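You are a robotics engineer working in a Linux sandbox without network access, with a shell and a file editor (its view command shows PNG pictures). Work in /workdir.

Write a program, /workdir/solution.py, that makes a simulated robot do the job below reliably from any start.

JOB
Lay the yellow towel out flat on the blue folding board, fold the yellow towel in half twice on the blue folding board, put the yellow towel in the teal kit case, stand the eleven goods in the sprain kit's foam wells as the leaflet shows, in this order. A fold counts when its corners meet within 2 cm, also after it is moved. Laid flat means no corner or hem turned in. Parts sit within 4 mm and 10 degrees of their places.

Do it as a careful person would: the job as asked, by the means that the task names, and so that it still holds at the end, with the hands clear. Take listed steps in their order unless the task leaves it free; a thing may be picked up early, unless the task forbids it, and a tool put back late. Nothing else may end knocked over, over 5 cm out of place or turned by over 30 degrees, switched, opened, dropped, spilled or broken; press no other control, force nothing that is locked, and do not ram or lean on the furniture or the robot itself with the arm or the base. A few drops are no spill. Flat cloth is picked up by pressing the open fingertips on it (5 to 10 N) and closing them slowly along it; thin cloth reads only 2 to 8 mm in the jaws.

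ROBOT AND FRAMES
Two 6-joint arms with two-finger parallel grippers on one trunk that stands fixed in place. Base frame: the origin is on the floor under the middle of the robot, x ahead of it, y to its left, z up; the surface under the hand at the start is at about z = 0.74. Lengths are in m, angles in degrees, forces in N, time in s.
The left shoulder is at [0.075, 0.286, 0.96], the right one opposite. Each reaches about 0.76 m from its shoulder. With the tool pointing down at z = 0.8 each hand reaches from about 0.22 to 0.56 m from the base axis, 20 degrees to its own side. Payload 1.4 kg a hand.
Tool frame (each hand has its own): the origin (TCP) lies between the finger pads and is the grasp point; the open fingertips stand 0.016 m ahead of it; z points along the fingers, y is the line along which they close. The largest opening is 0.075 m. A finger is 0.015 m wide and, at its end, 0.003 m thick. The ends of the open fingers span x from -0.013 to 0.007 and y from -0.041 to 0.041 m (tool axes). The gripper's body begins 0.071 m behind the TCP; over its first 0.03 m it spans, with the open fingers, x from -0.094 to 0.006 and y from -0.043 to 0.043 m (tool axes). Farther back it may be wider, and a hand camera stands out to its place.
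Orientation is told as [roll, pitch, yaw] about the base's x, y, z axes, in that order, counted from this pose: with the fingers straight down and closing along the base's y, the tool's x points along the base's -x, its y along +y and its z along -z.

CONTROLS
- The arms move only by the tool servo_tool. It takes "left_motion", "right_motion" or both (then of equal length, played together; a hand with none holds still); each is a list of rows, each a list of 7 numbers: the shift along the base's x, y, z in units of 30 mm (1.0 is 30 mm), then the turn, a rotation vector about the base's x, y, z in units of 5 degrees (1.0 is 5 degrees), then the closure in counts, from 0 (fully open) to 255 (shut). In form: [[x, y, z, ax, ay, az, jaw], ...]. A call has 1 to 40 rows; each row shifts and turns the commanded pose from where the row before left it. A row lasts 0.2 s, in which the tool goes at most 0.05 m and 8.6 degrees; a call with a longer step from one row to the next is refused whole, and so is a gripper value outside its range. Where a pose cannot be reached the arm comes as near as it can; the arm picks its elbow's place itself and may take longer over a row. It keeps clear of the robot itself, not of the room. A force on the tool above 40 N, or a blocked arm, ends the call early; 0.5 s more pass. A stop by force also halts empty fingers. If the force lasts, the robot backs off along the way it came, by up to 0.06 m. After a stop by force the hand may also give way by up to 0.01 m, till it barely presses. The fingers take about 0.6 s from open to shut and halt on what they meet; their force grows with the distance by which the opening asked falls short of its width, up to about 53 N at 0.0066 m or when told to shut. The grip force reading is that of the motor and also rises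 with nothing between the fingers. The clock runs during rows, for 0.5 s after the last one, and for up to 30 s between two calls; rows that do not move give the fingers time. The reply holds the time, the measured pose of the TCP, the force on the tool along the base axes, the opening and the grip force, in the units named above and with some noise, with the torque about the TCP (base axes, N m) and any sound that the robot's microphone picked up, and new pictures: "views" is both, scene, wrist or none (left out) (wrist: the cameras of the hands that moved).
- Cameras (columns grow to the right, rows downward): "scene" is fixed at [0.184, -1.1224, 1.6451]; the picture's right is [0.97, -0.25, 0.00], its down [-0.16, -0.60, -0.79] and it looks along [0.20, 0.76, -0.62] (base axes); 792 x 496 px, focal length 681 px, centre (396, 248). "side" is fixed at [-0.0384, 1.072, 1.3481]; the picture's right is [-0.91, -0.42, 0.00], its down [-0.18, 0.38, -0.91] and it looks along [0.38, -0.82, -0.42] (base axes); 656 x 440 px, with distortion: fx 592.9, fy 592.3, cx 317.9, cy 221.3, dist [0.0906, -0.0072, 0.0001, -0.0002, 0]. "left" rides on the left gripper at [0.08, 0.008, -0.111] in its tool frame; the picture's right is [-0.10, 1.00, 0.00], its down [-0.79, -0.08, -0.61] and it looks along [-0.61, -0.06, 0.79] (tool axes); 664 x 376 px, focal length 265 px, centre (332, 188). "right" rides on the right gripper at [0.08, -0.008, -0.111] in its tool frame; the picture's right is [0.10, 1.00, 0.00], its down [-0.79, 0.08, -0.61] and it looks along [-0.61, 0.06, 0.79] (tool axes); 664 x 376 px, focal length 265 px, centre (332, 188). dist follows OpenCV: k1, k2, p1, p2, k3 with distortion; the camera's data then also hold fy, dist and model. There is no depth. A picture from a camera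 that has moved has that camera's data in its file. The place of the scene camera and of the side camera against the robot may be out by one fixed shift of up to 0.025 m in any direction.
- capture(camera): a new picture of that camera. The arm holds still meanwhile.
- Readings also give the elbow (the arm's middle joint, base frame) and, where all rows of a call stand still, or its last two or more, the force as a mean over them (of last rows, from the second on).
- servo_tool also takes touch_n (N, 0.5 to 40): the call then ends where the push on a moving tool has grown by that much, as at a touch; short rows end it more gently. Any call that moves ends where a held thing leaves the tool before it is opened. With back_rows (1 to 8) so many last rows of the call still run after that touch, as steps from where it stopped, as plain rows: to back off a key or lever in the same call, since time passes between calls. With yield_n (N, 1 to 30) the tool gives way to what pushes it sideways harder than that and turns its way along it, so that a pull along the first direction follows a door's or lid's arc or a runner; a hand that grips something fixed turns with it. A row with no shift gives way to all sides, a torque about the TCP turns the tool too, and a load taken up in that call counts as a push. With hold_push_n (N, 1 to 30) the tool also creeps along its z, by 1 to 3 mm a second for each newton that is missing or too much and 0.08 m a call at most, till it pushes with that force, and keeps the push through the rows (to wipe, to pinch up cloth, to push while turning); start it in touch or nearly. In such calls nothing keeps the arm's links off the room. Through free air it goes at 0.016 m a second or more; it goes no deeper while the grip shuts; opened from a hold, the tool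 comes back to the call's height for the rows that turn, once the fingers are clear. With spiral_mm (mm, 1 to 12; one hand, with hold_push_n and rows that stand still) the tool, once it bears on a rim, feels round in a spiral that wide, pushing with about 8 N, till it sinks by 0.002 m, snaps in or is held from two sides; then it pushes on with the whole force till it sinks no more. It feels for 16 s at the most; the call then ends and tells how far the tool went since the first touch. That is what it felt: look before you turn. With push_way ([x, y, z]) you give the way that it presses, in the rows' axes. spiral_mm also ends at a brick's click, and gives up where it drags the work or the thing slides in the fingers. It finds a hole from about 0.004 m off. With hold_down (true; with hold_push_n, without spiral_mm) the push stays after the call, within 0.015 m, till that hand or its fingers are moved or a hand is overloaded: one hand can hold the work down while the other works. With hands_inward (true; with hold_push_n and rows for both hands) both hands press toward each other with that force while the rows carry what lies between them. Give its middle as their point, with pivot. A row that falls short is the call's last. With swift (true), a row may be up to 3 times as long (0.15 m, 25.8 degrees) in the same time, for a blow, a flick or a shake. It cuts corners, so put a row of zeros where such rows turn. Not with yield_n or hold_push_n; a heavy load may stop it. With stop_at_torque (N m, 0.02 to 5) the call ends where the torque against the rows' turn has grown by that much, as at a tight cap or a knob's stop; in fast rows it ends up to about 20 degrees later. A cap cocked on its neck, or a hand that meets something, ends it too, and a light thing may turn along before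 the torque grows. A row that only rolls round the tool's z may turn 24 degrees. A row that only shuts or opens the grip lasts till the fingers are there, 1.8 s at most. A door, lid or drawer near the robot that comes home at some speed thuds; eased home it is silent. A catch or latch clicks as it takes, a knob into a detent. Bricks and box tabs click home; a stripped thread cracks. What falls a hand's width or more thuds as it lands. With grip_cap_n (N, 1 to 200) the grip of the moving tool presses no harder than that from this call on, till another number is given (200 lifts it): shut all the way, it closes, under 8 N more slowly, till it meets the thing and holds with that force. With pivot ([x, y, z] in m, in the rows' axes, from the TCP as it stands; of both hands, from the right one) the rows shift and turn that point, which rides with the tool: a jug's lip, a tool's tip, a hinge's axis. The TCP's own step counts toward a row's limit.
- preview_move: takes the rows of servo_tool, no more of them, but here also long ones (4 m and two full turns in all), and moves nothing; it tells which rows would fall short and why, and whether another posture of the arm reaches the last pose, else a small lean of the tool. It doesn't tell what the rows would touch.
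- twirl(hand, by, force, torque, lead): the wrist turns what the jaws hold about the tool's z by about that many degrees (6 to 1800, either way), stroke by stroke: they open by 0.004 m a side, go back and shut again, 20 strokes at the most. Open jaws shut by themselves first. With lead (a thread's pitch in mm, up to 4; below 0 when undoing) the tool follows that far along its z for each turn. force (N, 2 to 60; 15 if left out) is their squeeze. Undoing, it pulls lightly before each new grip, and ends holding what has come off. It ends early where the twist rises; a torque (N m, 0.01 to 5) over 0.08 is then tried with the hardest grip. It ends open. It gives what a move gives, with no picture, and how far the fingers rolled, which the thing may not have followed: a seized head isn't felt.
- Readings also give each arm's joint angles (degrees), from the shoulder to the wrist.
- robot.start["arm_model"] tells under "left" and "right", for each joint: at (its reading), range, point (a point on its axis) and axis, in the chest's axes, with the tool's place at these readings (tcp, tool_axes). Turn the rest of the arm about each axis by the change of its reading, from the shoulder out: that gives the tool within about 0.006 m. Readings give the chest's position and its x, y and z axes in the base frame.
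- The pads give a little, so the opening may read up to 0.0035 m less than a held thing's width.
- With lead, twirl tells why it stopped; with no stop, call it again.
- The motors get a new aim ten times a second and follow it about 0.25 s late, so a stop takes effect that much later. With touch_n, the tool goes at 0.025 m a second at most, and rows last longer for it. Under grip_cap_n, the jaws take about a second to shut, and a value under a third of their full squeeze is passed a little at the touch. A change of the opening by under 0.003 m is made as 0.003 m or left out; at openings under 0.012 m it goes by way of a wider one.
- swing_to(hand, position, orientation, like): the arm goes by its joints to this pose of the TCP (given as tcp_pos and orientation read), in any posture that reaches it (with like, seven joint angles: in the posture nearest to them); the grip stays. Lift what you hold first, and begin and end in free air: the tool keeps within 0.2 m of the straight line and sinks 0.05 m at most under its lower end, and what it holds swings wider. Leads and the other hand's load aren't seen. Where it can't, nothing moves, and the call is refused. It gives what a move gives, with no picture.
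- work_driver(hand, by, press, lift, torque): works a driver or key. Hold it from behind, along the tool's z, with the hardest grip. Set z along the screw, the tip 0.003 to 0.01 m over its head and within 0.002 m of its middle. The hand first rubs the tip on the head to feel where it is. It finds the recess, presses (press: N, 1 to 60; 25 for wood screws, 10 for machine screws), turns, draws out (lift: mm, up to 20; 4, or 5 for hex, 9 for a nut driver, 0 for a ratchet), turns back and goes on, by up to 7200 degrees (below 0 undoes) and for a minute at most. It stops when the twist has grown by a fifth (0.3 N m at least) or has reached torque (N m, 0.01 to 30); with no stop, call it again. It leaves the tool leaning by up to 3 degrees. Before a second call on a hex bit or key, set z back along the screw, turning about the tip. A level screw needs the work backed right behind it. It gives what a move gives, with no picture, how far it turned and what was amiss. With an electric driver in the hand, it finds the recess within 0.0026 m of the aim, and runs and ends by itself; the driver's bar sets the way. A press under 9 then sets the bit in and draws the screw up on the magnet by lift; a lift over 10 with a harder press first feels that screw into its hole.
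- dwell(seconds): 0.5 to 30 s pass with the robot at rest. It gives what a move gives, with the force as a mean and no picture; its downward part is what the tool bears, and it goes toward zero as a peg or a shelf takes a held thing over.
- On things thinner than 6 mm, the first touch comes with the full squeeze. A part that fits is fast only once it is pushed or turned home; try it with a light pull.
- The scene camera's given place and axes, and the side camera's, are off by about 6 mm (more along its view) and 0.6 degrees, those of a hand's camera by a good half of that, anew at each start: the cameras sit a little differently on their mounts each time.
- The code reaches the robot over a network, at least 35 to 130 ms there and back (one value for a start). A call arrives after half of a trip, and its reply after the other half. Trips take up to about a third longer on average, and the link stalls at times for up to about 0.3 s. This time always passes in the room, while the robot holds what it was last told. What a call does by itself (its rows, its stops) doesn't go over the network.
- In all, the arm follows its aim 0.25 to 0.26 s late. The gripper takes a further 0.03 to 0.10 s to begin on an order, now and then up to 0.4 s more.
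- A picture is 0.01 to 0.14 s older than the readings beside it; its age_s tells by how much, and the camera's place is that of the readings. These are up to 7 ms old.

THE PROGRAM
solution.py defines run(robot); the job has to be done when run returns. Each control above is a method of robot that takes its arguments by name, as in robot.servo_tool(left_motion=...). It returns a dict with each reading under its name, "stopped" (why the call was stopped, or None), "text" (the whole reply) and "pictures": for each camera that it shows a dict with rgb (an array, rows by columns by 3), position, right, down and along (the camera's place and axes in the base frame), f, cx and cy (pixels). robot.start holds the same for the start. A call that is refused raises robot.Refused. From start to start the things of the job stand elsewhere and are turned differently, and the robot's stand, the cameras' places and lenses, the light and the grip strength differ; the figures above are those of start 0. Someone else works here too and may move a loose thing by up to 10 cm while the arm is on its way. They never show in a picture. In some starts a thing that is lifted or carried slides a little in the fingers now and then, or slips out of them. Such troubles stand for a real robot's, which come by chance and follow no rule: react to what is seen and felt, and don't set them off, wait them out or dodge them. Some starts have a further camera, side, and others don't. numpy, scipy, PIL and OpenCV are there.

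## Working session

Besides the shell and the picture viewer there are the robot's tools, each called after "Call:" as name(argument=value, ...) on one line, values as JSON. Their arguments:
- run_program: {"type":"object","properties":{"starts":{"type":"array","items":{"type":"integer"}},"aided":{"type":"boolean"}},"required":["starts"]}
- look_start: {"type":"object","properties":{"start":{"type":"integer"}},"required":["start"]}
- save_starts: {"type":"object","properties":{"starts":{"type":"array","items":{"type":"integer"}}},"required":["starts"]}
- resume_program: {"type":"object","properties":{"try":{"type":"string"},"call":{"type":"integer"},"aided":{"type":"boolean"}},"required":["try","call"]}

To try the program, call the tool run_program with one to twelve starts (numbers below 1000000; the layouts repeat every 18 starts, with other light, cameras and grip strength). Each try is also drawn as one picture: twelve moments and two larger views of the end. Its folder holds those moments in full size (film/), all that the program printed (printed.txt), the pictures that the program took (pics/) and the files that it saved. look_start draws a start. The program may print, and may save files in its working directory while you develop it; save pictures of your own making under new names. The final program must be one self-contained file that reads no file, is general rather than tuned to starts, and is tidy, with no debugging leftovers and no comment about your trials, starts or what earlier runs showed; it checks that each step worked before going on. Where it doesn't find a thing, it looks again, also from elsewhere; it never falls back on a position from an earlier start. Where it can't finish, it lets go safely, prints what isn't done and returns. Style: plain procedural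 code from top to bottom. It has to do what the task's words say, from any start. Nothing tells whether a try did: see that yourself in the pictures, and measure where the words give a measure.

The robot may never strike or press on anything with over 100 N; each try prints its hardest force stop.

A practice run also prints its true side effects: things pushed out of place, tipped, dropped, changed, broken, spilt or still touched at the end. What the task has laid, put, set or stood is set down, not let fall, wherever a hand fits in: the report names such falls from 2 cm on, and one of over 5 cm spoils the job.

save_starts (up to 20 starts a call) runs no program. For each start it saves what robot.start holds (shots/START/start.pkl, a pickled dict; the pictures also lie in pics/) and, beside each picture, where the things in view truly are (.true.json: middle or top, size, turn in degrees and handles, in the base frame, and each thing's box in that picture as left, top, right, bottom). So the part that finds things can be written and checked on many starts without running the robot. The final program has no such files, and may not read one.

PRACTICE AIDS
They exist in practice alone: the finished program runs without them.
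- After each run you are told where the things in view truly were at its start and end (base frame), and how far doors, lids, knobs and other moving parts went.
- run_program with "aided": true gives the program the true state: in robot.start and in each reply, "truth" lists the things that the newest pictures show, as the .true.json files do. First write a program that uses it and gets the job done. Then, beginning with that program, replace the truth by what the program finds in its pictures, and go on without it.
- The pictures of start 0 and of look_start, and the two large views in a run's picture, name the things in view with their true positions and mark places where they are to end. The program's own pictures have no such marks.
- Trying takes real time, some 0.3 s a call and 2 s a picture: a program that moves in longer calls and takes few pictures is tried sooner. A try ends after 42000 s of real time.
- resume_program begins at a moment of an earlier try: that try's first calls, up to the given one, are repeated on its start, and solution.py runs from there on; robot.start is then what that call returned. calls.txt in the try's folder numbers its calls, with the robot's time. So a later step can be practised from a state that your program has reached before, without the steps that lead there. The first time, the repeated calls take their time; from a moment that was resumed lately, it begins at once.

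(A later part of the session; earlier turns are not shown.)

```bash
cd /workdir && cat src/g_goods.py
```

```text
# --------------------------------------------------------------------------------------- planning a grip
# A hold is the right tool's pose in a good's axes. A place is a foot and axes that a good is to have.

PAD = np.array([0.001, 0.0, 0.010])
GRIP_DEPTH = {"bandage": 0.016, "jar": 0.013, "can": 0.022, "roll": 0.005, "box": 0.017, "vial": 0.015}
HEADINGS, TILTS = np.arange(0, 360, 7.5) * DEG, np.arange(-60, 101, 2.5) * DEG
FINGER_GAP = 0.006


def distance_to(good, points):
    half = half_size(good.kind)
    local = (points - good.foot) @ good.axes - half * UP
    if good.kind == "box":
        return outside_box(local, half)
    return outside_box(stack(norm(local[..., :2]), local[..., 2]), half[1:])


def finger_points(width):
    """Points all over the two fingers, in the tool's axes."""
    rings = FINGER.reshape(4, 4, 3)
    rings = np.vstack([np.linspace(a, b, count, endpoint=False) for a, b, count in zip(rings, rings[1:], (4, 3, 2))]
                      + [rings[3:]])
    backs = np.linspace(rings[:, 1], rings[:, 3], 5).reshape(-1, 3)
    points = np.vstack([rings[:, 0], backs]) + [0, width / 2, 0]
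    return np.vstack([points, points * [1, -1, 1]])


def body_points():
    """Points on the underside of the right hand's body and round its camera, in the tool's axes."""
    palm = stack(*combinations(np.linspace(-0.094, 0.006, 6), np.linspace(-0.045, 0.045, 6), [-0.06]))
    back = stack(*combinations([-0.094, 0.006], np.linspace(-0.045, 0.045, 4), [-0.08, -0.1, -0.13, -0.16]))
    camera = S.mount["right"][0] + stack(*combinations(*[(-0.012, 0.012)] * 3))
    return np.vstack([palm, back, camera, S.mount["right"][0] - np.outer([0.03, 0.05], [1, 0, 0])])


def goods_gap(points, but):
    """The least distance from each set of points to all the goods but one."""
    near = [good for good in S.goods if good is not but and norm(points[..., :2] - good.foot[:2]).min() < 0.12]
    return np.min([np.full(points.shape[:-2], 0.05)] + [distance_to(good, points).min(-1) for good in near], 0)


def ground_gap(points):
    return (points[..., 2] - ground_under(points)).min(-1)


def leaflet_line():
    """The leaflet stands beyond this x and leans away from the robot."""
    return S.x[BOARD][0] + BOARD_HALF[0] + 0.02


def crowding(gap, wanted):
    return np.where(gap > 0, 3 * np.maximum(1 - gap / wanted, 0) ** 2, np.inf)


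def holds_on(kind, depth, short):
    """The holds on a good, some way below its top and short of its middle, for each tilt and each heading."""
    headings = np.arange(4) * np.pi / 2 if kind == "box" else HEADINGS
    axes = attitude(headings, TILTS[:, None])
    return (GOODS[kind][1] - depth) * UP - axes @ PAD - short * at_height(axes[..., 2], 0.0), axes


def width_of(kind, hold):
    """How wide a good is between the fingers."""
    return 2 * np.where((kind == "box") & (np.abs(hold[1][..., 0, 1]) > 0.7), BOX_HALF[0], GOODS[kind][0])


def pose_at(place, hold):
    return place.foot + turned(place.axes, hold[0]), place.axes @ hold[1]


def hold_costs(good, place, holds, gap):
    """What it costs to have holds on a good at places, with the fingers `gap` from its sides."""
    tcp, axes = pose_at(place, holds)
    axes = np.broadcast_to(axes, tcp.shape + (3,))
    q, above = (joints_for("right", (tcp + rise * UP, axes)) for rise in (0, 0.08))
    cost = np.maximum(2 * strain_of("right", q), strain_of("right", above))
    cost += crowding(np.minimum(body_gap("right", q), body_gap("right", above)), 0.016) * 0.7
    widths = np.broadcast_to(width_of(good.kind, holds), cost.shape)
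    farthest = max(leaflet_line(), place.foot[..., 0].max() + 0.03)
    for width in np.unique(widths):
        for part, air in ((finger_points(width + 2 * gap), 0.0), (body_points(), 0.007)):
            pick = np.isfinite(cost) & (widths == width)
            if pick.any():
                points = placed(part, (tcp[pick], axes[pick]))
                ahead = (farthest + 0.35 * (points[..., 2] - TABLE_Z) - points[..., 0]).min(-1)
                cost[pick] += crowding(goods_gap(points, good) - air, 0.009) + crowding(ahead, 0.006) / 3
                cost[pick] += crowding(ground_gap(points) - air + 0.005, air + 0.006) / 2
    sight = np.linspace(S.mount["right"][0], PAD + 0.02 * UP, 12)[2:-2]
    return cost + 0.7 * (goods_gap(placed(sight, (tcp, axes)), good) < 0.006)


def well_place(index):
    foot = at_height(from_frame(S.x[CASE], WELLS[index][1]), FLOOR_Z)
    return SimpleNamespace(foot=foot, axes=rot_z(S.x[CASE][2]))


def entry(index, ways):
    """The places by which a good enters its well: leaning toward a way, low edge first, on to the wall, upright."""
    kind, well = WELLS[index][0], well_place(index)
    lean, bias = (16 if kind == "vial" else 12) * DEG, 0.004 if kind == "box" else 0.003
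    dip = lean * norm(half_size(kind)[:2]) / np.sqrt(2) * (1.35 if kind == "box" else 1)
    way = rot_z(ways + S.x[CASE][2])
    stops = [(-bias, dip + 0.009, 1), (-bias, dip + 0.0025, 1), (-bias, -0.001, 1), (0.002, -0.0025, 1),
             (0.003, -0.008, 0.35), (0.001, FLOOR_Z - FOAM_Z, 0)]
    return [SimpleNamespace(foot=at_height(well.foot, FOAM_Z + z) + along * way[..., 0],
                            axes=way @ rot_y(share * lean) @ rot_z(-ways)) for along, z, share in stops]


def entry_costs(good, index, holds):
    """The ways in which a good may lean into a well, and what each costs with each of some holds."""
    ways = (np.arange(4) + 0.5) * np.pi / 2 if good.kind == "box" else np.arange(8) * np.pi / 4
    place = entry(index, ways[:, None])[3]
    skin = placed(np.vstack([points for _, points, _ in surface(good.kind, 0.004)]), (place.foot, place.axes))
    sideways = direction(ways) @ holds[1][:, :2, 1].T
    costs = hold_costs(good, place, holds, 0) + crowding(goods_gap(skin, good), 0.004) + 0.5 * (1 - sideways ** 2)
    return ways, costs


def free_spots(good):
    """The roomiest spots on the table at three distances that suit the right hand, and what each costs."""
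    spots = at_height(level_grid((0.42, -0.35), (0.12, 0.18), 0.03).reshape(3, -1, 2), TABLE_Z)
    room = np.minimum(goods_gap(spots[..., None, :] + 0.01 * UP, good),
                      outside_box(to_frame(S.x[CASE], spots), CASE_HALF) - 0.02)
    costs = crowding(room - GOODS[good.kind][0], 0.025) + 30 * norm(spots[..., :2] - [0.38, -0.36]) ** 2
    return spots[range(3), costs.argmin(1)], costs.min(1)


def plan_move(good, index=None):
    """The cheapest way to move a good to a well or else to a free spot: its cost and the holds at both ends."""
    spots = [(resting(good.kind, spot[:2], 0, 0), cost) for spot, cost in zip(*free_spots(good))]
    if posture_of(good):
        spots += [(resting(good.kind, spots[0][0].foot[:2], side * 110 * DEG, posture_of(good)), 3) for side in (1, -1)]
    best = SimpleNamespace(cost=np.inf)
    for depth, short, extra in ((1, 0, 0), (0.45, 0, 1.5), (0.3, 0.009 if good.kind == "box" else 0.004, 4)):
        if best.cost < extra:
            break
        holds = holds_on(good.kind, max(depth * GRIP_DEPTH[good.kind], 0.002), short)
        taking = hold_costs(good, good, holds, FINGER_GAP) + extra + 1 - good.match
        for tcp, axes in S.missed:
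            alike = np.trace(axes.T @ good.axes @ holds[1], axis1=-2, axis2=-1) > 1 + 2 * np.cos(20 * DEG)
            taking += 0.8 * alike * (norm(pose_at(good, holds)[0] - tcp) < 0.03)
        taking += ((TILTS[:, None] - 12 * DEG) / (50 * DEG if index is None else 25 * DEG)) ** 2
        taking += 20 * (good.axes @ holds[1])[..., 2, 1] ** 2
        turns = np.arange(taking.shape[1])
        turns = np.abs(wrap(turns - turns[:, None], len(turns)))
        changes = np.where((good.kind == "box") & (turns % 2 == 1) & (index is not None), np.inf, 0.003 * turns)
        for place, cost in spots if index is None else [(well_place(index), 0)]:
            pairs = taking[:, :, None] + hold_costs(good, place, holds, 0.0025)[:, None] + changes + cost
            costs = pairs.min(1)
            pick = np.unravel_index(np.argsort(costs, None)[:80], costs.shape)
            costs = costs[pick]
            if index is not None:
                costs += entry_costs(good, index, (holds[0][pick], holds[1][pick]))[1].min(0)
            if costs.min() < best.cost:
                tilt, last = np.array(pick)[:, costs.argmin()]
                first = pairs[tilt, :, last].argmin()
                take, leave = ((holds[0][tilt, i], holds[1][tilt, i]) for i in (first, first if index is None else last))
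                best = SimpleNamespace(cost=costs.min(), good=good, index=index, take=take, leave=leave)
    return best


def plan_for(index):
    """The next move toward filling a well: straight there, or by way of a free spot where the grip is awkward."""
    loose = [good for good in S.goods if good.well is None]
    fitting = [good for good in loose if good.kind == WELLS[index][0]]
    best = min((plan_move(good, index) for good in fitting), key=lambda plan: plan.cost)
    neighbours = [good for good in loose if any(0 < norm(good.foot - other.foot) < 0.09 for other in fitting)]
    for goods, limit in ((fitting, 2.9), (neighbours, 99)):
        if best.cost > limit:
            plans = [plan_move(good) for good in goods if not good.shifted]
            best = min([best] + plans, key=lambda plan: plan.cost + 1.5 * (plan is not best))
    if not np.isfinite(best.cost):
        see_goods(look_from_above(at_height(patch(fitting[0].foot, 0.04), TABLE_Z + 0.03), S.looked_from, 0.88))
        if len(S.looked_from) > 4:
            raise Stuck(f"there is no way to take the {WELLS[index][0]}")
        raise Missed("a good seems out of reach")
    return best


# ------------------------------------------------------------------------------------- handling the goods

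def cross_over(pose, width):
    """Take the right hand to a pose: up, over all that stands in the way and clear of the leaflet, and down."""
    now, held = tool_pose("right"), S.held
    points = [finger_points(max(width, opening("right"))), body_points()]
    points = np.vstack(points + ([(outline_points(held.kind) - held.hold[0]) @ held.hold[1]] if held else []))
    turning = norm(vector_of(pose[1] @ now[1].T)) > 30 * DEG or norm(pose[0] - now[0]) > 0.05
    for height in np.arange(0, 0.25, 0.012) + min(now[0][2], pose[0][2]):
        ends = [(np.array([np.clip(0.21, x, x + 0.02), y, max(z, height)]), axes) for (x, y, z), axes in (now, pose)]
        inner = [(np.r_[np.clip(place[0], 0.23, leaflet_line() - 0.11), place[1:]], axes) for place, axes in ends]
        route = [ends[0], *(inner if turning else []), ends[1]]
        across = np.vstack([np.linspace(joints_for("right", a), joints_for("right", b),
                                        3 * int(np.ceil(way_between("right", a, b) / 0.035)) + 1)[1:]
                            for a, b in zip(route, route[1:])] + [joints_for("right", ends[1])] * 3)
        swept = placed(points, real_pose("right", S.x[PART["right"]], across, S.play["right"], S.slack["right"]))
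        if min(goods_gap(swept, held).min(), ground_gap(swept).min()) > 0.014:
            break
    rise = paths_through({"right": [ends[0]]}, 0.025)["right"]
    sink = [joints_for("right", blend(ends[1], pose, share))
            for share in shares_of(way_between("right", ends[1], pose), 0.025, True)]
    path = rise + list(across[2:-3:3]) + sink
    done = pursue({"right": path}, {"right": np.where(np.arange(len(path)) < len(rise), S.jaw["right"], width)})
    check_hold()
    return done


def check_hold():
    """Keep the held good's pose up to date with the hand, and notice when it has slipped out."""
    good = S.held
    if good:
        tcp, axes = tool_pose("right")
        good.axes = axes @ good.hold[1].T
        good.foot = tcp - good.axes @ good.hold[0]
        if opening("right") < 0.5 * width_of(good.kind, good.hold):
            S.held, S.search = None, tcp[:2]
            forget(good)
            raise Missed("a good has slipped out")


def look_at_goods():
    """A picture by the right hand, with the seated goods following the case and the held one the hand."""
    check_hold()
    view = look("right")
    check_hold()
    for good in S.goods:
        if good.well is not None:
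            vars(good).update(vars(well_place(good.well)))
    return view


def look_from_above(points, tried, lowest=0.92, face=UP):
    pose = viewpoint("right", points, lowest, tried, face)
    tried.append(pose[0])
    cross_over(pose, OPEN)
    return look_at_goods()


def missing_kinds():
    known = [good.kind for good in S.goods]
    return [kind for kind in GOODS if known.count(kind) < [each for each, _ in WELLS].count(kind)]


def find_goods():
    """Look over the table from one place after another, beginning where one went missing, till all are known."""
    spots, tried, rounds = [], [], 0
    while missing_kinds():
        if not len(spots):
            if rounds == 3:
                raise Stuck("not to be found: " + ", ".join(missing_kinds()))
            spots = level_grid((0.48, -0.3 + 0.1 * rounds), (0.3, 0.26 + 0.16 * rounds), 0.04).reshape(-1, 2)
            spots, rounds = at_height(spots, TABLE_Z + 0.03), rounds + 1
        middle = spots[norm(spots[:, :2] - S.search).argmin()]
        view = look_from_above(spots[norm(spots - middle) < 0.17], tried)
        see_goods(view, missing_kinds() if S.handled or rounds > 1 else ())
        seen = in_sight(view, project(view, spots)) & (norm(spots - view.pose[0]) < 0.45)
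        spots = spots[~seen & (norm(spots - middle) > 0.05)]


def headroom(good):
    """How far the hand has to rise from its hold for the fingertips to clear a good."""
    return placed(outline_points(good.kind), (good.foot, good.axes))[:, 2].max() + 0.014


def take(plan):
    """Grip a good after a close look at it."""
    good, width = plan.good, float(width_of(plan.good.kind, plan.take))
    S.handled, S.search = True, good.foot[:2]
    for _ in range(2):
        pose = pose_at(good, plan.take)
        rise = headroom(good) - (pose[0] + pose[1] @ FINGERTIPS)[2]
        cross_over(shifted(pose, rise * UP), width + 2 * FINGER_GAP)
        see_goods(look_at_goods())
        if not any(each is good for each in S.goods):
            raise Missed("a good is not where it was")
        if norm(pose_at(good, plan.take)[0] + rise * UP - tool_pose("right")[0]) < 0.012:
            break
    if not np.isfinite(hold_costs(good, good, (plan.take[0][None], plan.take[1][None]), FINGER_GAP - 0.002)).all():
        raise Missed("there is no room for the fingers")
    pose = pose_at(good, plan.take)
    pursue(paths_through({"right": [shifted(pose, (rise - 0.006) * UP)]}, 0.01))
    settle({"right": shifted(pose, (rise - 0.006) * UP)}, 0.003)
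    if glide({"right": [pose]}, 0.01) and norm(tool_pose("right")[0] - pose[0]) < 0.008:
        work_jaws({"right": [0, 0]}, grip_cap_n=14 if good.kind == "box" else 18, free=False)
    if not -0.0055 < opening("right") - width < 0.004:
        work_jaws({"right": [width + 2 * FINGER_GAP] * 3}, free=False)
        pursue(paths_through({"right": [shifted(tool_pose("right"), rise * UP)]}, 0.012))
        S.missed.append(pose)
        forget(good)
        raise Missed("the fingers did not close on the good")
    off, across = good.axes.T @ (tool_pose("right")[0] - pose[0]), plan.take[1][:, 1]
    off = plan.leave[1] @ plan.take[1].T @ (off - across * (off @ across))
    good.hold, good.doubt, S.held = (plan.leave[0] + off, plan.leave[1]), 2.5 if stands(good) else 6, good
    check_hold()


def look_in_hand():
    """See how the held good really sits between the fingers."""
    view, good = look_at_goods(), S.held
    tcp, axes = tool_pose("right")
    across, up = axes[:, 1], good.axes[:, 2]
    for doubt, turn in np.array([(good.doubt, 0.14), (11, 0.3)]) * {"roll": 0.6, "box": (1, 0.2)}.get(good.kind, 1):
        shifts = [0.0015 * doubt * up, 0.0011 * doubt * np.cross(across, up), 0.002 * across]
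        seen = fit_good(good, [view], shifts, [turn * across], tcp + axes @ PAD)
        if seen.match > 0.42 and seen.shown > 0.25:
            good.hold, good.doubt = (seen.axes.T @ (tcp - seen.foot), seen.axes.T @ axes), 1
            break
    check_hold()
    return view


def release():
    """Press the held good home, open the fingers as far as there is room, and lift them off."""
    good, width = S.held, float(width_of(S.held.kind, S.held.hold))
    bear_down(["right"], 2)
    check_hold()
    gap = np.clip(goods_gap(placed(finger_points(width), tool_pose("right")), good) - 0.003, 0.0028, FINGER_GAP)
    work_jaws({"right": [width + 2 * gap] * 3}, free=False)
    S.held = None
    pursue(paths_through({"right": [shifted(tool_pose("right"), (headroom(good) - tip_of("right")[2]) * UP)]}, 0.01))


def set_down():
    """Stand the held good on a free spot, or lay it there with its top toward the robot if the hold allows no more."""
    good = S.held
    spots, costs = free_spots(good)
    turns = rot_z(HEADINGS) @ np.array([np.eye(3), good.axes])[:, None, None]
    feet = spots[:, None] - (outline_points(good.kind) @ turns[..., 2, :, None]).min(-2) * UP
    costs = costs[:, None] + hold_costs(good, SimpleNamespace(foot=feet, axes=turns), good.hold, FINGER_GAP)
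    costs = np.minimum(costs, 99) + 20 * (1 - turns[..., 2, 2]) + 4 * turns[..., 0, 2]
    askew, spot, heading = np.unravel_index(costs.argmin(), costs.shape)
    place = SimpleNamespace(foot=feet[askew, spot, heading], axes=turns[askew, 0, heading])
    cross_over(shifted(pose_at(place, good.hold), 0.016 * UP), 0)
    look_in_hand()
    glide({"right": [shifted(pose_at(place, good.hold), -0.002 * UP)]}, 0.005, free=False)
    release()
    lying, S.search = posture_of(good), middle_of(good)[:2]
    place = resting(good.kind, S.search, heading_of(good.axes[:, 2 if lying else 0]), lying)
    vars(good).update(vars(place), shifted=not lying)
    see_goods(look_at_goods())


def shows_case(view):
    """Whether a picture has the case, or the goods in it, where they are thought to be."""
    looks = [agreement(good, view) for good in S.goods if good.well is not None]
    return view.case_seen or any(shown > 0.3 and match > 0.35 for shown, match in looks)


def has_entered(good, index):
    """Whether the whole foot of the held good is down in a well."""
    rim = placed(outline_points(good.kind), (good.foot, good.axes))[:16]
    return rim[:, 2].max() < FOAM_Z - 0.004 and norm((good.foot - well_place(index).foot)[:2]) < 0.006


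def slide_in(index, way):
    """Dip the held good's low edge into a well, push it to the wall and stand it up; tells whether it is in."""
    good = S.held
    stops = [pose_at(place, good.hold) for place in entry(index, way)]
    glide({"right": stops[1:2]}, 0.006)
    settle({"right": stops[1]}, 0.002)
    shove = give_under("right", at_height(1.8 * direction(way + S.x[CASE][2]), -0.7))
    glide({"right": stops[2:3] + [shifted(stop, shove) for stop in stops[3:]]}, 0.005, free=False)
    check_hold()
    sunk = good.foot[2] < FOAM_Z - 0.005
    look_in_hand()
    return sunk and has_entered(good, index)


def seat(index):
    """Lower the held good into a well, trying other ways of leaning it; the box has one try for each grip."""
    good = S.held
    for _ in range(6):
        ways, costs = entry_costs(good, index, (good.hold[0][None], good.hold[1][None]))
        costs = costs[:, 0] + [0.7 * S.failed.count((index, way)) for way in ways]
        if not np.isfinite(costs).any():
            break
        way = ways[costs.argmin()]
        cross_over(pose_at(entry(index, way)[0], good.hold), 0)
        if not shows_case(look_in_hand()):
            cross_over((at_height(tool_pose("right")[0], 0.94), tool_pose("right")[1]), 0)
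            find_case("right")
            continue
        if norm(pose_at(entry(index, way)[0], good.hold)[0] - tool_pose("right")[0]) > 0.015:
            continue
        if slide_in(index, way):
            home = shifted(tool_pose("right"), min(FLOOR_Z - good.foot[2], 0) * UP)
            glide({"right": [home if stands(good) else pose_at(well_place(index), good.hold)]}, 0.005, free=False)
            release()
            vars(good).update(vars(well_place(index)), well=index)
            return S.filled.add(index)
        S.failed.append((index, way))
        pursue(paths_through({"right": [shifted(tool_pose("right"), 0.016 * UP)]}, 0.006), free=False)
        if good.kind == "box":
            break
    raise Missed("a good does not go into its well")


def fit_in_well(good, views):
    return fit_good(good, views, np.eye(3) * 0.002, np.eye(3)[:2] * 0.1, good.foot + 0.01 * UP)


def fit_astray(good, views):
    """The pose near its well that best explains pictures of a good; the box may have tipped toward either end."""
    goods, fits = S.goods, []
    forget(good)
    for tip in (0, 50, -50, 80, -80) if good.kind == "box" else (0,):
        axes = good.axes @ rot_y(tip * DEG)
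        foot = middle_of(good) + 0.004 * UP - axes[:, 2] * GOODS[good.kind][1] / 2
        start = SimpleNamespace(kind=good.kind, foot=foot, axes=axes)
        fits.append(fit_good(start, views, np.eye(3) * 0.006, np.eye(3)[:2] * [[0.2], [0.3]]))
    S.goods = goods
    return max(fits, key=lambda seen: seen.explained)


def sits_well(good, views):
    """Whether pictures show a good upright and down in its well; of the box, the last has to show a broad face."""
    seen = fit_in_well(good, views)
    off, sight = 2 * (middle_of(seen) - middle_of(good)) + good.foot - seen.foot, unit(good.foot - views[-1].pose[0])
    if good.kind == "box" and (abs(sight @ good.axes[:, 1]) < 0.25
                               or fit_astray(good, views[-1:]).explained > 1.07 * fit_in_well(good, views[-1:]).explained):
        return False
    leeway = 1.3 if len(views) > 1 else 1
    return (seen.shown > 0.3 and seen.match > 0.36 / leeway and abs(seen.foot[2] - FLOOR_Z) < 0.0042 * leeway
            and seen.axes[2, 2] > np.cos((12 if good.kind == "roll" else 8) * DEG * leeway)
            and norm(off - sight * (off @ sight)) < 0.0048 * leeway)


def check_seated(good, view):
    """Make sure that a good sits in its well, looking from elsewhere if in doubt; if not, it counts as loose again."""
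    views, tried, face = [view], [], good.axes[:, 1 if good.kind == "box" else 2]
    for _ in range(3):
        if sits_well(good, views):
            return
        tried += list(tool_pose("right")[0] + np.vstack([np.eye(3), -np.eye(3)]) * 0.04)
        views.append(look_from_above(at_height(patch(good.foot, 0.06), FOAM_Z + 0.02), tried, 0.88, face))
    if not sits_well(good, views[1:]):
        seen = fit_astray(good, views)
        S.filled.remove(good.well)
        vars(good).update(vars(seen), well=None, shifted=False, distance=0.0)
        if seen.match < 0.4:
            S.search = good.foot[:2]
            forget(good)


def stand_goods():
    """Fill the wells in the leaflet's order, and look at them all once more at the end."""
    S.search, S.handled, S.missed, S.failed, S.looked_from = np.array([0.4, -0.3]), False, [], [], []
    park("left")
    find_case("right")
    for _ in range(4 * len(WELLS)):
        try:
            if S.held:
                set_down()
            find_goods()
            if len(S.filled) < len(WELLS):
                plan = plan_for(min(set(range(len(WELLS))) - S.filled))
                take(plan)
                if plan.index is not None:
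                    seat(plan.index)
                    check_seated(plan.good, look_at_goods())
            else:
                view = look_from_above(at_height(from_frame(S.x[CASE], patch((0.1, 0), (0.06, 0.11))), FOAM_Z), [])
                for good in [good for good in S.goods if good.well is not None]:
                    check_seated(good, view)
                if len(S.filled) == len(WELLS):
                    return
        except Missed:
            continue
    raise Stuck("the goods do not come to stand in their wells")
```

```bash
cd /workdir && cat src/a_core.py src/c_move.py
```

```text
"""Flatten and fold the towel, put it in the sprain kit's case, and stand the goods in their wells.

Lengths are in metres and angles in radians. A pose is a pair (position, rotation matrix) in the base frame.
"""
from contextlib import suppress
from functools import cache
from types import SimpleNamespace

import cv2
import numpy as np
from scipy import ndimage
from scipy.optimize import least_squares
from scipy.spatial.transform import Rotation

DEG = np.pi / 180
UP = np.array([0.0, 0.0, 1.0])
HANDS = ("left", "right")
SIDE = {"left": 1, "right": -1}
OTHER = {"left": "right", "right": "left"}

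# The arms and their hands.
SHOULDER_UP = 0.0409
SHOULDER = np.array([0.02, 0.0, 0.0])
UPPER_ARM = np.array([0.0, 0.0, 0.264])
FOREARM = np.array([0.245, 0.0, 0.06])
WRIST = np.array([0.074, 0.0, 0.0])
HAND = np.array([0.1663, 0.0, -0.044])
STRAIGHT = -np.arctan2(FOREARM[0], FOREARM[2])
TOOL_AXES = np.array([[0.0, 0.0, 1.0], [0.0, 1.0, 0.0], [-1.0, 0.0, 0.0]])
POINTING_DOWN = np.diag([-1.0, 1.0, -1.0])
FINGERTIPS = np.array([0.004, 0.0, 0.016])
OPEN = 0.075
JOINT_FRICTION = np.array([0.3, 1.7, 1.05, 1.35, 1.05, 1.15]) * DEG
STIFFNESS = np.array([80, 80, 80, 20, 20, 20])
BEAM_MIDDLE, BEAM_HALF = np.array([0.04, 0.0, 0.82]), np.array([0.122, 0.435, 0.034])
HOME = np.array([0, 15, 0, 72, 0, 0]) * DEG

# The table, the board and the case. The case's x runs from the towel's bay to the foam.
TABLE_Z = 0.74
BOARD_HALF, BOARD_Z = np.array([0.1883, 0.2083]), 0.746
CASE_HALF, RIM_Z, FOAM_Z, FLOOR_Z = np.array([0.168, 0.110]), 0.763, 0.7575, 0.744
BAY_MIDDLE, BAY_HALF = np.array([-0.0625, 0.0]), np.array([0.102, 0.106])
WELL_PLAY = 0.001

# Half the width (and half the depth, for the box) and the height of each kind of goods.
GOODS = {
    "bandage": (0.021, 0.050),
    "jar": (0.0195, 0.041),
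    "can": (0.0175, 0.090),
    "roll": (0.021, 0.025),
    "box": (0.011, 0.055),
    "vial": (0.008, 0.052),
}
BOX_HALF = np.array([0.020, 0.011])

# The leaflet's plan, in its order: which kind goes where in the case.
WELLS = [
    ("bandage", (0.135, 0.0795)), ("bandage", (0.135, 0.0265)),
    ("jar", (0.135, -0.0787)), ("can", (0.135, -0.0265)),
    ("roll", (0.076, 0.0795)), ("roll", (0.076, 0.0265)),
    ("box", (0.076, -0.0177)),
    ("vial", (0.0911, -0.0568)), ("vial", (0.0911, -0.0878)),
    ("vial", (0.0611, -0.0568)), ("vial", (0.0611, -0.0878)),
]

S = SimpleNamespace()


class Stuck(Exception):
    """A step cannot be finished."""


class Missed(Exception):
    """A grip did not take, or did not hold."""


# ---------------------------------------------------------------------------------------------- geometry

def rotation(axis, angle):
    """Rotation matrices about the x, y or z axis."""
    i, j = (axis + 1) % 3, (axis + 2) % 3
    m = np.zeros(np.shape(angle) + (3, 3))
    m[..., axis, axis] = 1
    m[..., i, i] = m[..., j, j] = np.cos(angle)
    m[..., j, i] = np.sin(angle)
    m[..., i, j] = -m[..., j, i]
    return m


def rot_x(a):
    return rotation(0, a)


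def rot_y(a):
    return rotation(1, a)


def rot_z(a):
    return rotation(2, a)


def turned(axes, v):
    return (axes @ np.asarray(v, float)[..., None])[..., 0]


def placed(points, pose):
    return pose[0][..., None, :] + points @ np.swapaxes(pose[1], -1, -2)


def stack(*parts):
    return np.stack(np.broadcast_arrays(*parts), -1)


def combinations(*options):
    return [grid.ravel() for grid in np.meshgrid(*options, indexing="ij")]


def turn_of(vector):
    return cv2.Rodrigues(np.asarray(vector, float))[0]


def vector_of(turn):
    return Rotation.from_matrix(turn).as_rotvec()


def wrap(a, period=2 * np.pi):
    return (a + period / 2) % period - period / 2


def norm(v):
    return np.linalg.norm(v, axis=-1)


def unit(v):
    return v / (norm(v)[..., None] + 1e-12)


def heading_of(v):
    return np.arctan2(v[..., 1], v[..., 0])


def direction(a):
    return np.stack([np.cos(a), np.sin(a)], -1)


def at_height(xy, z):
    xy = np.asarray(xy, float)[..., :2]
    return np.concatenate([xy, np.broadcast_to(z, xy.shape[:-1])[..., None]], -1)


def from_frame(frame, xy):
    """Points given in a level frame (x, y, yaw), in the base frame."""
    return np.asarray(xy)[..., :2] @ rot_z(frame[2])[:2, :2].T + frame[:2]


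def to_frame(frame, xy):
    return (np.asarray(xy)[..., :2] - frame[:2]) @ rot_z(frame[2])[:2, :2]


def outside_box(xy, half):
    """Signed distance from a centred rectangle or box."""
    d = np.abs(xy) - half
    return norm(np.maximum(d, 0)) + np.minimum(d.max(-1), 0)


def attitude(heading, tilt):
    """Tool axes that close on a level line across `heading`, the fingers leaning that way by `tilt`."""
    return rot_z(heading) @ rot_y(-tilt) @ POINTING_DOWN


def blend(a, b, share):
    return a[0] + (b[0] - a[0]) * share, turn_of(vector_of(b[1] @ a[1].T) * share) @ a[1]


# -------------------------------------------------------------------------------------------- kinematics

def arm_points(hand, q):
    """The elbow, the two wrist joints and the TCP, with the tool's axes, for one set of joint angles or many."""
    swing, pitches = rot_z(q[..., 0]), np.cumsum(q[..., 1:4], -1)
    upper, fore, wrist = (swing @ rot_y(pitches[..., i]) for i in range(3))
    tool = wrist @ rot_z(q[..., 4]) @ rot_x(q[..., 5])
    elbow = S.base[hand] + swing @ SHOULDER + upper @ UPPER_ARM
    joint = elbow + fore @ FOREARM
    centre = joint + wrist @ WRIST
    return elbow, joint, centre, centre + tool @ HAND, tool @ TOOL_AXES


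def forward(hand, q):
    return arm_points(hand, q)[3:]


def inverse(hand, pose):
    """The joint angles for one pose or many; the elbow comes out straight where it is too far."""
    tool = pose[1] @ TOOL_AXES.T
    centre = pose[0] - S.base[hand] - tool @ HAND
    swing = heading_of(centre)
    m = rot_z(-swing) @ tool
    pitch, yaw = np.arctan2(-m[..., 2, 0], m[..., 0, 0]), np.arcsin(np.clip(m[..., 1, 0], -1, 1))
    roll = np.arctan2(-m[..., 1, 2], m[..., 1, 1])
    out = norm(centre[..., :2]) - SHOULDER[0] - WRIST[0] * np.cos(pitch)
    up = centre[..., 2] + WRIST[0] * np.sin(pitch)
    a, b = norm(UPPER_ARM), norm(FOREARM)
    bend = np.arccos(np.clip((out ** 2 + up ** 2 - a ** 2 - b ** 2) / (2 * a * b), -1, 1))
    shoulder = np.arctan2(out, up) - np.arctan2(b * np.sin(bend), a + b * np.cos(bend))
    elbow = bend + STRAIGHT
    return stack(swing, shoulder, elbow, pitch - shoulder - elbow, yaw, roll)


def jacobian(hand, q):
    places = forward(hand, q + np.vstack([np.zeros(6), 1e-6 * np.eye(6)]))[0]
    return (places[1:] - places[0]).T / 1e-6


def joints_for(hand, pose):
    """The motor angles that put the real tool at a pose."""
    part = S.x[PART[hand]]
    q = inverse(hand, (pose[0] - part[SHIFT], pose[1]))
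    return q - joint_errors(part, q, S.play[hand]) - S.slack[hand]


def turns_for(hand, shift):
    """How the joints turn for each metre that the tool shifts along a vector."""
    tcp, axes = forward(hand, S.q[hand])
    return (inverse(hand, (tcp + 0.01 * shift, axes)) - S.q[hand]) / 0.01


def room_of(hand, q):
    """How far the joints stay from their ends and the elbow from being stretched."""
    low, high = S.limits[hand]
    return np.minimum(np.minimum(q - low, high - q).min(-1), 0.36 * (q[..., 2] - STRAIGHT - 11 * DEG))


def tool_pose(hand):
    return real_pose(hand, S.x[PART[hand]], S.q[hand], S.play[hand], S.slack[hand])


def bearing(hand, xy):
    return heading_of(np.asarray(xy)[..., :2] - S.base[hand][:2])


def opening(hand):
    return S.reply[hand + "_gripper_width"]


def read_pose(reply, hand):
    turn = Rotation.from_euler("xyz", reply[hand + "_orientation"], degrees=True).as_matrix()
    return np.array(reply[hand + "_tcp_pos"]), turn @ POINTING_DOWN


def take_readings(reply):
    S.reply = reply
    S.q = {hand: inverse(hand, read_pose(reply, hand)) for hand in HANDS}


def set_up(robot):
    S.__dict__.clear()
    S.robot, S.base, S.limits, S.play, S.jaw, S.aim, S.friction, S.doubt = robot, {}, {}, {}, {}, {}, {}, {}
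    for hand in HANDS:
        model = robot.start["arm_model"][hand]
        S.base[hand] = np.round(robot.start["chest position"], 3) + model["point"][0] + SHOULDER_UP * UP
        ends = (np.delete(model["range"], 2, 0).T - [0, 0, 90, 0, 90, 0]) * DEG
        S.limits[hand] = np.sort(ends * [-SIDE[hand], 1, 1, 1, SIDE[hand], -SIDE[hand]], 0)
        S.play[hand], S.jaw[hand], S.aim[hand] = np.zeros(6), OPEN, read_pose(robot.start, hand)
        S.friction[hand] = JOINT_FRICTION.copy()
        S.doubt[hand] = np.eye(2) * (0.2 * JOINT_FRICTION[:, None, None]) ** 2
    take_readings(robot.start)


# ------------------------------------------------------------------------------------------------ motion
# The joints stick, so each one is aimed ahead of its goal by its friction. A small filter for each joint
# keeps track of that friction and of where the motors are aimed.

def jaw_count(width):
    return float(np.clip(255 * (1 - width / OPEN), 0, 255))


def rows_for(hand, path, widths, push):
    """Rows that lead the motors along a path of joint angles, and how far each joint last turns one way."""
    q, friction, rows, run = S.q[hand], S.friction[hand], [], np.zeros(6)
    give = push @ jacobian(hand, q) / STIFFNESS
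    play = np.clip((inverse(hand, S.aim[hand]) - q) / friction, -1, 1)
    beyond = inverse(hand, S.aim[hand]) - q - play * friction
    for goal, width in zip(path, widths):
        play = np.clip(play + (goal - q) / (0.06 * DEG), -1, 1)
        run = np.where(run * (goal - q) >= 0, run, 0) + goal - q
        beyond = np.where(goal == q, beyond, give)
        q, last, S.aim[hand] = goal, S.aim[hand], forward(hand, goal + friction * play + beyond)
        turn = vector_of(S.aim[hand][1] @ last[1].T)
        rows.append([*(S.aim[hand][0] - last[0]) / 0.03, *turn / (5 * DEG), jaw_count(width)])
    return np.array(rows), run


def learn_friction(hand, run, travel):
    aim, ways = inverse(hand, S.aim[hand]), np.sign(run)
    for j in np.flatnonzero(np.abs(run) > 0.3 * DEG):
        change = min(travel[j] / (15 * DEG), 1) + 0.05
        doubt = S.doubt[hand][j] + np.diag([1, 0.2]) * change * (0.2 * JOINT_FRICTION[j]) ** 2
        slope = np.array([1, ways[j]])
        gain = doubt @ slope / (slope @ doubt @ slope + (0.04 * DEG + 0.07 * JOINT_FRICTION[j]) ** 2)
        surprise = aim[j] - S.q[hand][j] - ways[j] * S.friction[hand][j]
        change = np.clip(gain[1] * surprise, -0.15 * JOINT_FRICTION[j], 0.15 * JOINT_FRICTION[j])
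        S.friction[hand][j] = np.clip(S.friction[hand][j] + change, 0.5 * JOINT_FRICTION[j], 1.5 * JOINT_FRICTION[j])
        S.doubt[hand][j] = doubt - np.outer(gain, slope @ doubt)
        aim[j] -= gain[0] * surprise
    S.aim[hand] = forward(hand, aim)


def split_rows(rows):
    """The same motion, with every row that is too long for one step cut into parts."""
    sizes = np.max([np.maximum(norm(r[:, :3]) / 1.6, norm(r[:, 3:6]) / 1.65) for r in rows.values()], 0)
    parts = np.maximum(np.ceil(sizes), 1).astype(int)
    return {hand: np.repeat(r / np.c_[np.tile(parts[:, None], 6), np.ones(len(r))], parts, 0)
            for hand, r in rows.items()}


def send(rows, **options):
    """Play rows for one hand or both; tells whether they ran to their end."""
    rows = split_rows(rows)
    for first in range(0, len(next(iter(rows.values()))), 40):
        motions = {hand + "_motion": r[first:first + 40].tolist() for hand, r in rows.items()}
        take_readings(S.robot.servo_tool(**motions, **options))
        if S.reply["stopped"] or "out of reach" in S.reply["text"]:
            return False
    return True


def follow(paths, widths=None, free=True, pushes=None, **options):
    """Move one hand or both along paths of joint angles, with the openings and pushes that go with them."""
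    rows, runs, before = {}, {}, S.q
    for hand, path in paths.items():
        width = np.broadcast_to((widths or {}).get(hand, S.jaw[hand]), len(path))
        rows[hand], runs[hand] = rows_for(hand, path, width, pushes[hand] if pushes else np.zeros(3))
        S.jaw[hand] = width[-1]
    done = send(rows, **options)
    for hand, run in runs.items():
        S.play[hand] = np.where(np.abs(run) > 0.3 * DEG, np.sign(run), S.play[hand])
        if not done:
            S.aim[hand] = forward(hand, S.q[hand] + (0 if S.reply["stopped"] else S.friction[hand] * S.play[hand]))
        if not done or "hold_push_n" in options:
            S.doubt[hand][:, 0, 0] += (2 * DEG) ** 2
        elif free and not pushes:
            learn_friction(hand, run, np.abs(S.q[hand] - before[hand]))
    return done


def pursue(paths, widths=None, **options):
    """Follow paths to their ends, going on where an arm only lags, and swerving where it comes too near the robot."""
    paths = {hand: np.array(path) for hand, path in paths.items()}
    widths = {hand: np.broadcast_to((widths or {}).get(hand, S.jaw[hand]), len(path)) for hand, path in paths.items()}
    for _ in range(5):
        if follow(paths, widths, **options):
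            return True
        stop = S.reply["stopped"]
        if stop and "blocked" not in stop and "left the tool" not in stop:
            break
        if any(S.jaw[hand] == 0 and opening(hand) < 0.001 for hand in paths):
            break
        reached = sum(norm(path - S.q[hand]) for hand, path in paths.items()).argmin() + (not stop)
        if not stop and all(norm(forward(hand, path[-1])[0] - forward(hand, S.q[hand])[0]) < 0.02
                            for hand, path in paths.items()):
            return True
        for hand, path in paths.items():
            paths[hand], widths[hand] = path[min(reached, len(path) - 1):], widths[hand][min(reached, len(path) - 1):]
            if "robot's body" in S.reply["text"]:
                fading = np.maximum(1 - np.arange(len(paths[hand])) / 8, 0)[:, None]
                paths[hand] = paths[hand] + fading * (np.linalg.pinv(jacobian(hand, S.q[hand])) @ [0.012, 0, 0])
    return False


def shares_of(length, stride, ease):
    """How far along a way each row ends; the last rows get shorter when easing out."""
    last = [step for step in (0.002, 0.006, 0.015) if ease and step < stride]
    while sum(last) >= length and last:
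        last.pop()
    count = int(np.ceil((length - sum(last)) / stride + 1e-9))
    return np.cumsum([(length - sum(last)) / count + 1e-9] * count + last[::-1]) / (length + 1e-9 * count)


def way_between(hand, a, b):
    """The length of a move, in which turns of the tool and of the joints count as well."""
    turns = np.abs(joints_for(hand, b) - joints_for(hand, a)) * [0.3, 0.4, 0.35, 0.3, 0.3, 0.3]
    return max(norm(b[0] - a[0]), 0.3 * norm(vector_of(b[1] @ a[1].T)), turns.max())


def paths_through(plans, stride):
    """Joint paths for one hand or both in straight lines through their poses, `stride` at most in each row."""
    now = {hand: tool_pose(hand) for hand in plans}
    paths = {hand: [] for hand in plans}
    legs = list(zip(*plans.values()))
    for poses, leg_stride in zip(legs, np.broadcast_to(stride, len(legs))):
        length = max(way_between(hand, now[hand], pose) for hand, pose in zip(plans, poses))
        for hand, pose in zip(plans, poses):
            shares = shares_of(length, leg_stride, poses is legs[-1])
            paths[hand] += [joints_for(hand, blend(now[hand], pose, share)) for share in shares]
            now[hand] = pose
    return paths


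def glide(plans, stride=0.03, widths=None, **options):
    return follow(paths_through(plans, stride), widths, **options)


def settle(poses, within):
    """Aim again for as long as the hands stand too far beside their poses."""
    for _ in range(3):
        off = {hand: [pose] for hand, pose in poses.items() if norm((pose[0] - tool_pose(hand)[0])[:2]) > within}
        if not off or not glide(off, 0.01):
            break


def swing(poses, widths=None):
    """Move one hand or both through free air, each joint evenly."""
    length = max(way_between(hand, tool_pose(hand), pose) for hand, pose in poses.items())
    shares = shares_of(length, 0.04, True)[:, None]
    return follow({hand: S.q[hand] + (joints_for(hand, pose) - S.q[hand]) * shares
                   for hand, pose in poses.items()}, widths)


def work_jaws(widths, **options):
    """Change the openings row by row while the hands stay where they are."""
    return follow({hand: [S.q[hand]] * len(widths[hand]) for hand in widths}, widths, **options)


def bear_down(hands, force):
    """Aim the motors so that the hands press straight down on what they touch, without sliding."""
    rows = {}
    for hand in hands:
        give = -force * jacobian(hand, S.q[hand])[2] / STIFFNESS + S.friction[hand] * np.eye(6)[1]
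        last, S.aim[hand] = S.aim[hand], forward(hand, S.q[hand] + give)
        step = np.r_[(S.aim[hand][0] - last[0]) / 0.03, vector_of(S.aim[hand][1] @ last[1].T) / (5 * DEG)]
        rows[hand] = np.tile(np.r_[step / 3, jaw_count(S.jaw[hand])], (3, 1))
    send(rows)


def give_under(hand, push):
    """How far beyond what it touches a hand has to be aimed to push on that with a force."""
    slopes = jacobian(hand, S.q[hand])
    return slopes @ (push @ slopes / STIFFNESS)


def shifted(pose, shift):
    return pose[0] + shift, pose[1]


def look(camera):
    picture = S.robot.capture(camera=camera)["pictures"][camera]
    if camera in HANDS:
        tcp, axes = read_pose(S.reply, camera)
        place, turn = S.mount[camera]
        S.mount[camera] = place + np.clip(axes.T @ (picture["position"] - tcp) - place, -7e-4, 7e-4) / 5, turn
    view = make_view(camera, picture)
    locate(view)
    if camera in HANDS:
        S.slack[camera] = view.slack[:6]
    return view


# ---------------------------------------------------------------------------------------- choosing poses

def strain_of(hand, q):
    """A cost for postures near the joints' ends or with a stretched elbow."""
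    room = room_of(hand, q)
    return np.where(room > 1.5 * DEG, np.maximum(1 - room / (14 * DEG), 0) ** 2, np.inf)


def leaning(heading, toward, tilt, roll=0.0):
    """Tool axes that close across `heading`, rolled about it, with the fingers leaning toward another heading."""
    return rot_z(toward) @ rot_y(-tilt) @ rot_z(heading - toward) @ rot_x(roll) @ POINTING_DOWN


def hand_corners(hand, width):
    """Points that bound a hand and its camera, in the tool's axes, without the fingertips."""
    finger = np.vstack([(FINGER[:8] + FINGER[4:12]) / 2, FINGER[4:]]) + [0, width / 2, 0]
    camera = S.mount[hand][0] + stack(*combinations(*[(-0.012, 0.012)] * 3))
    return np.vstack([finger, finger * [1, -1, 1], PALM, camera])


def furniture_gap(points):
    """The free distance from points down to the board or the case's rim, and ahead to the leaflet."""
    local = to_frame(S.x[CASE], points)
    over_case = (outside_box(local, CASE_HALF) < 0.008) & (outside_box(local - BAY_MIDDLE, BAY_HALF) > -0.006)
    ahead = S.x[BOARD][0] + BOARD_HALF[0] + 0.02 + 0.35 * (points[..., 2] - TABLE_Z) - points[..., 0]
    return np.minimum(points[..., 2] - np.where(over_case, RIM_Z, BOARD_Z), ahead).min(-1)


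def easiest(hand, tip, axes, cost, width, other=None):
    """The easiest of these tool axes for having the fingertips at a point; gives the pose and its cost."""
    places = np.broadcast_to(tip - axes @ FINGERTIPS, axes.shape[:-1])
    q = joints_for(hand, (places, axes))
    cost = cost + 2 * strain_of(hand, q)
    best = np.argsort(cost)[:600]
    corners = placed(hand_corners(hand, width), (places[best], axes[best]))
    if other is not None:
        gap = arm_gap(hand, q[best], other)
        cost[best] += np.where(gap > -0.04, np.minimum(gap / 0.03, 0) ** 2, np.inf)
    cost[best[(furniture_gap(corners) < 0.003) | (body_gap(hand, q[best]) < 0)]] = np.inf
    best = best[cost[best].argmin()]
    return (places[best], axes[best]), cost[best]


def pose_for_tip(hand, tip, heading, roll=0.0, tilt=10 * DEG):
    """The easiest pose with the fingertips at a point, closing about across a heading, and its cost."""
    turns, leans, tilts = combinations(np.arange(-90, 91, 10) * DEG, np.array([-25, 0, 25]) * DEG,
                                       np.arange(-45, 88, 3) * DEG)
    axes = leaning(heading + turns, bearing(hand, tip) + leans, tilts, roll)
    return easiest(hand, tip, axes, turns ** 2 + 0.3 * leans ** 2 + 0.7 * (tilts - tilt) ** 2, 0.03)


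def tip_of(hand):
    tcp, axes = tool_pose(hand)
    return tcp + axes @ FINGERTIPS


def heading_now(hand):
    return heading_of(tool_pose(hand)[1][:, 1]) - np.pi / 2


def roll_now(hand):
    return np.arcsin(tool_pose(hand)[1][2, 1])


def sight_error(camera, points):
    """About how far off points on the table come out when seen from a camera's place."""
    sight = camera - points
    steep = np.maximum(sight[..., 2] / norm(sight), 0.05)
    return np.hypot(0.0045 * norm(sight), 0.004 * np.sqrt(1 - steep ** 2)) / steep


def viewpoint(hand, points, lowest, tried, face=UP):
    """A pose from which a hand's camera sees many of the points closely and steeply, and a face not just edge-on."""
    middle = (points.min(0) + points.max(0)) / 2
    turns, tilts, distances, columns, rows = combinations(
        np.arange(-90, 91, 22.5) * DEG, np.arange(-24, 66, 8) * DEG, np.geomspace(0.17, 0.6, 9),
        [-0.6, 0, 0.6], [-0.45, -0.2])
    axes = attitude(bearing(hand, middle) + turns, tilts)
    place, turn = camera_mount(hand, S.x)
    cameras = middle - turned(axes @ turn, unit(stack(columns, rows, 1))) * distances[:, None]
    places = cameras - axes @ place
    q = joints_for(hand, (places, axes))
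    fit = np.isfinite(strain_of(hand, q)) & (np.minimum(places[:, 2], cameras[:, 2] - 0.02) > lowest)
    fit &= (body_gap(hand, q) > 0.02) & (arm_gap(hand, q, S.q[OTHER[hand]]) > 0)
    fit &= np.all([norm(places - place) > 0.04 for place in tried], 0) & (np.abs(unit(cameras - middle) @ face) > 0.36)
    fit[fit] = furniture_gap(placed(hand_corners(hand, OPEN), (places[fit], axes[fit]))) > 0.025
    if not fit.any():
        raise Stuck("there is no place to look from")
    axes, places, cameras, q = axes[fit], places[fit], cameras[fit, None], q[fit]
    local = (points - cameras) @ axes @ turn
    uv = S.lens[hand][1] + S.lens[hand][0] * local[..., :2] / np.maximum(local[..., 2:], 1e-3)
    hidden = grow(hand_outline(hand, OPEN), 6).astype(np.float32)
    seen = in_sight(SimpleNamespace(centre=S.lens[hand][1], hidden=hidden), uv) & (uv[..., 1] > 10)
    seen &= ~behind_beam(cameras, points)
    errors = np.where(seen, np.minimum(sight_error(cameras, points), 0.009), 0.012).mean(1)
    best = (errors / 0.002 + strain_of(hand, q) + 0.15 * np.abs(q - S.q[hand]).max(1)).argmin()
    return places[best], axes[best]


def arm_balls(hand, q):
    """The centres of balls that roughly cover an arm: its forearm, its wrist, its hand and its camera."""
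    elbow, joint, centre, tcp, axes = arm_points(hand, q)
    links = [elbow + (joint - elbow) * share for share in (0, 0.25, 0.5, 0.75, 1)] + [centre]
    parts = [(-0.044, 0, -0.115), (-0.044, 0, -0.06), (-0.01, 0.04, -0.015), (-0.01, -0.04, -0.015), S.mount[hand][0]]
    return np.stack(links + [tcp + axes @ part for part in parts], -2)


def arm_gap(hand, q, other_q):
    """How much closer an arm in these postures may come to the other arm with room to spare."""
    radii = np.array([0.12, 0.12, 0.11, 0.1, 0.1, 0.1, 0.085, 0.085, 0.055, 0.055, 0.045])
    apart = norm(arm_balls(hand, q)[..., None, :] - arm_balls(OTHER[hand], other_q))
    return (apart - radii - radii[:, None]).min((-1, -2))


def body_gap(hand, q):
    """How much closer a hand in these postures may come to the robot's beam, post and shoulder."""
    centres, radii = arm_balls(hand, q)[..., 5:, :], np.array([0.06, 0.055, 0.068, 0.03, 0.03, 0.042])
    shoulder = centres - S.base[hand]
    shoulder[..., 2] = np.maximum(shoulder[..., 2] - 0.05, 0)
    gaps = [outside_box(centres - BEAM_MIDDLE, BEAM_HALF), norm(centres[..., :2]) - 0.05, norm(shoulder) - 0.056]
    return (np.min(gaps, 0) - radii).min(-1)


def rest_pose(hand):
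    heading = 40 * DEG * SIDE[hand]
    return at_height(S.base[hand][:2] + 0.27 * direction(heading), 1.02), attitude(heading, 10 * DEG)


def travel(hand, pose, width=None):
    """Go to a pose through free air, first rising if the hand is low; tells whether it got there."""
    if tool_pose(hand)[0][2] < BOARD_Z + 0.08:
        glide({hand: [shifted(tool_pose(hand), (BOARD_Z + 0.11 - tool_pose(hand)[0][2]) * UP)]})
    return swing({hand: pose}, None if width is None else {hand: width})


def park(hand):
    """Take a hand out of the way, moving the other one first if that hinders it."""
    if norm(tool_pose(hand)[0] - rest_pose(hand)[0]) > 0.03 and not travel(hand, rest_pose(hand), OPEN):
        for each in (OTHER[hand], hand):
            travel(each, rest_pose(each), OPEN)


def look_at(hand, points, lowest, tried):
    """A picture of some points from a place that has not been tried yet."""
    pose = viewpoint(hand, points, lowest, tried)
    tried.append(pose[0])
    travel(hand, pose, 0 if S.held else OPEN)
    return look(hand)


def patch(middle, half):
    return level_grid(middle, half, np.min(half) / 3).reshape(-1, 2)


def find_case(hand):
    """Make sure of the case's place with a hand's camera."""
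    tried = []
    for _ in range(4):
        view = look_at(hand, at_height(from_frame(S.x[CASE], patch((0, 0), CASE_HALF + 0.02)), RIM_Z), 0.93, tried)
        if not view.case_seen:
            views = [view, look("scene")]
            S.x[CASE] = rough_place(views, CASE_HALF, FOAM_Z, "teal", S.x[CASE][2] + np.arange(-60, 61, 5) * DEG)
            S.cov[CASE, CASE] += np.diag([0.02, 0.02, 0.1]) ** 2
            locate(view)
        if view.case_seen:
            return view
    raise Stuck("the case is not to be found")
```

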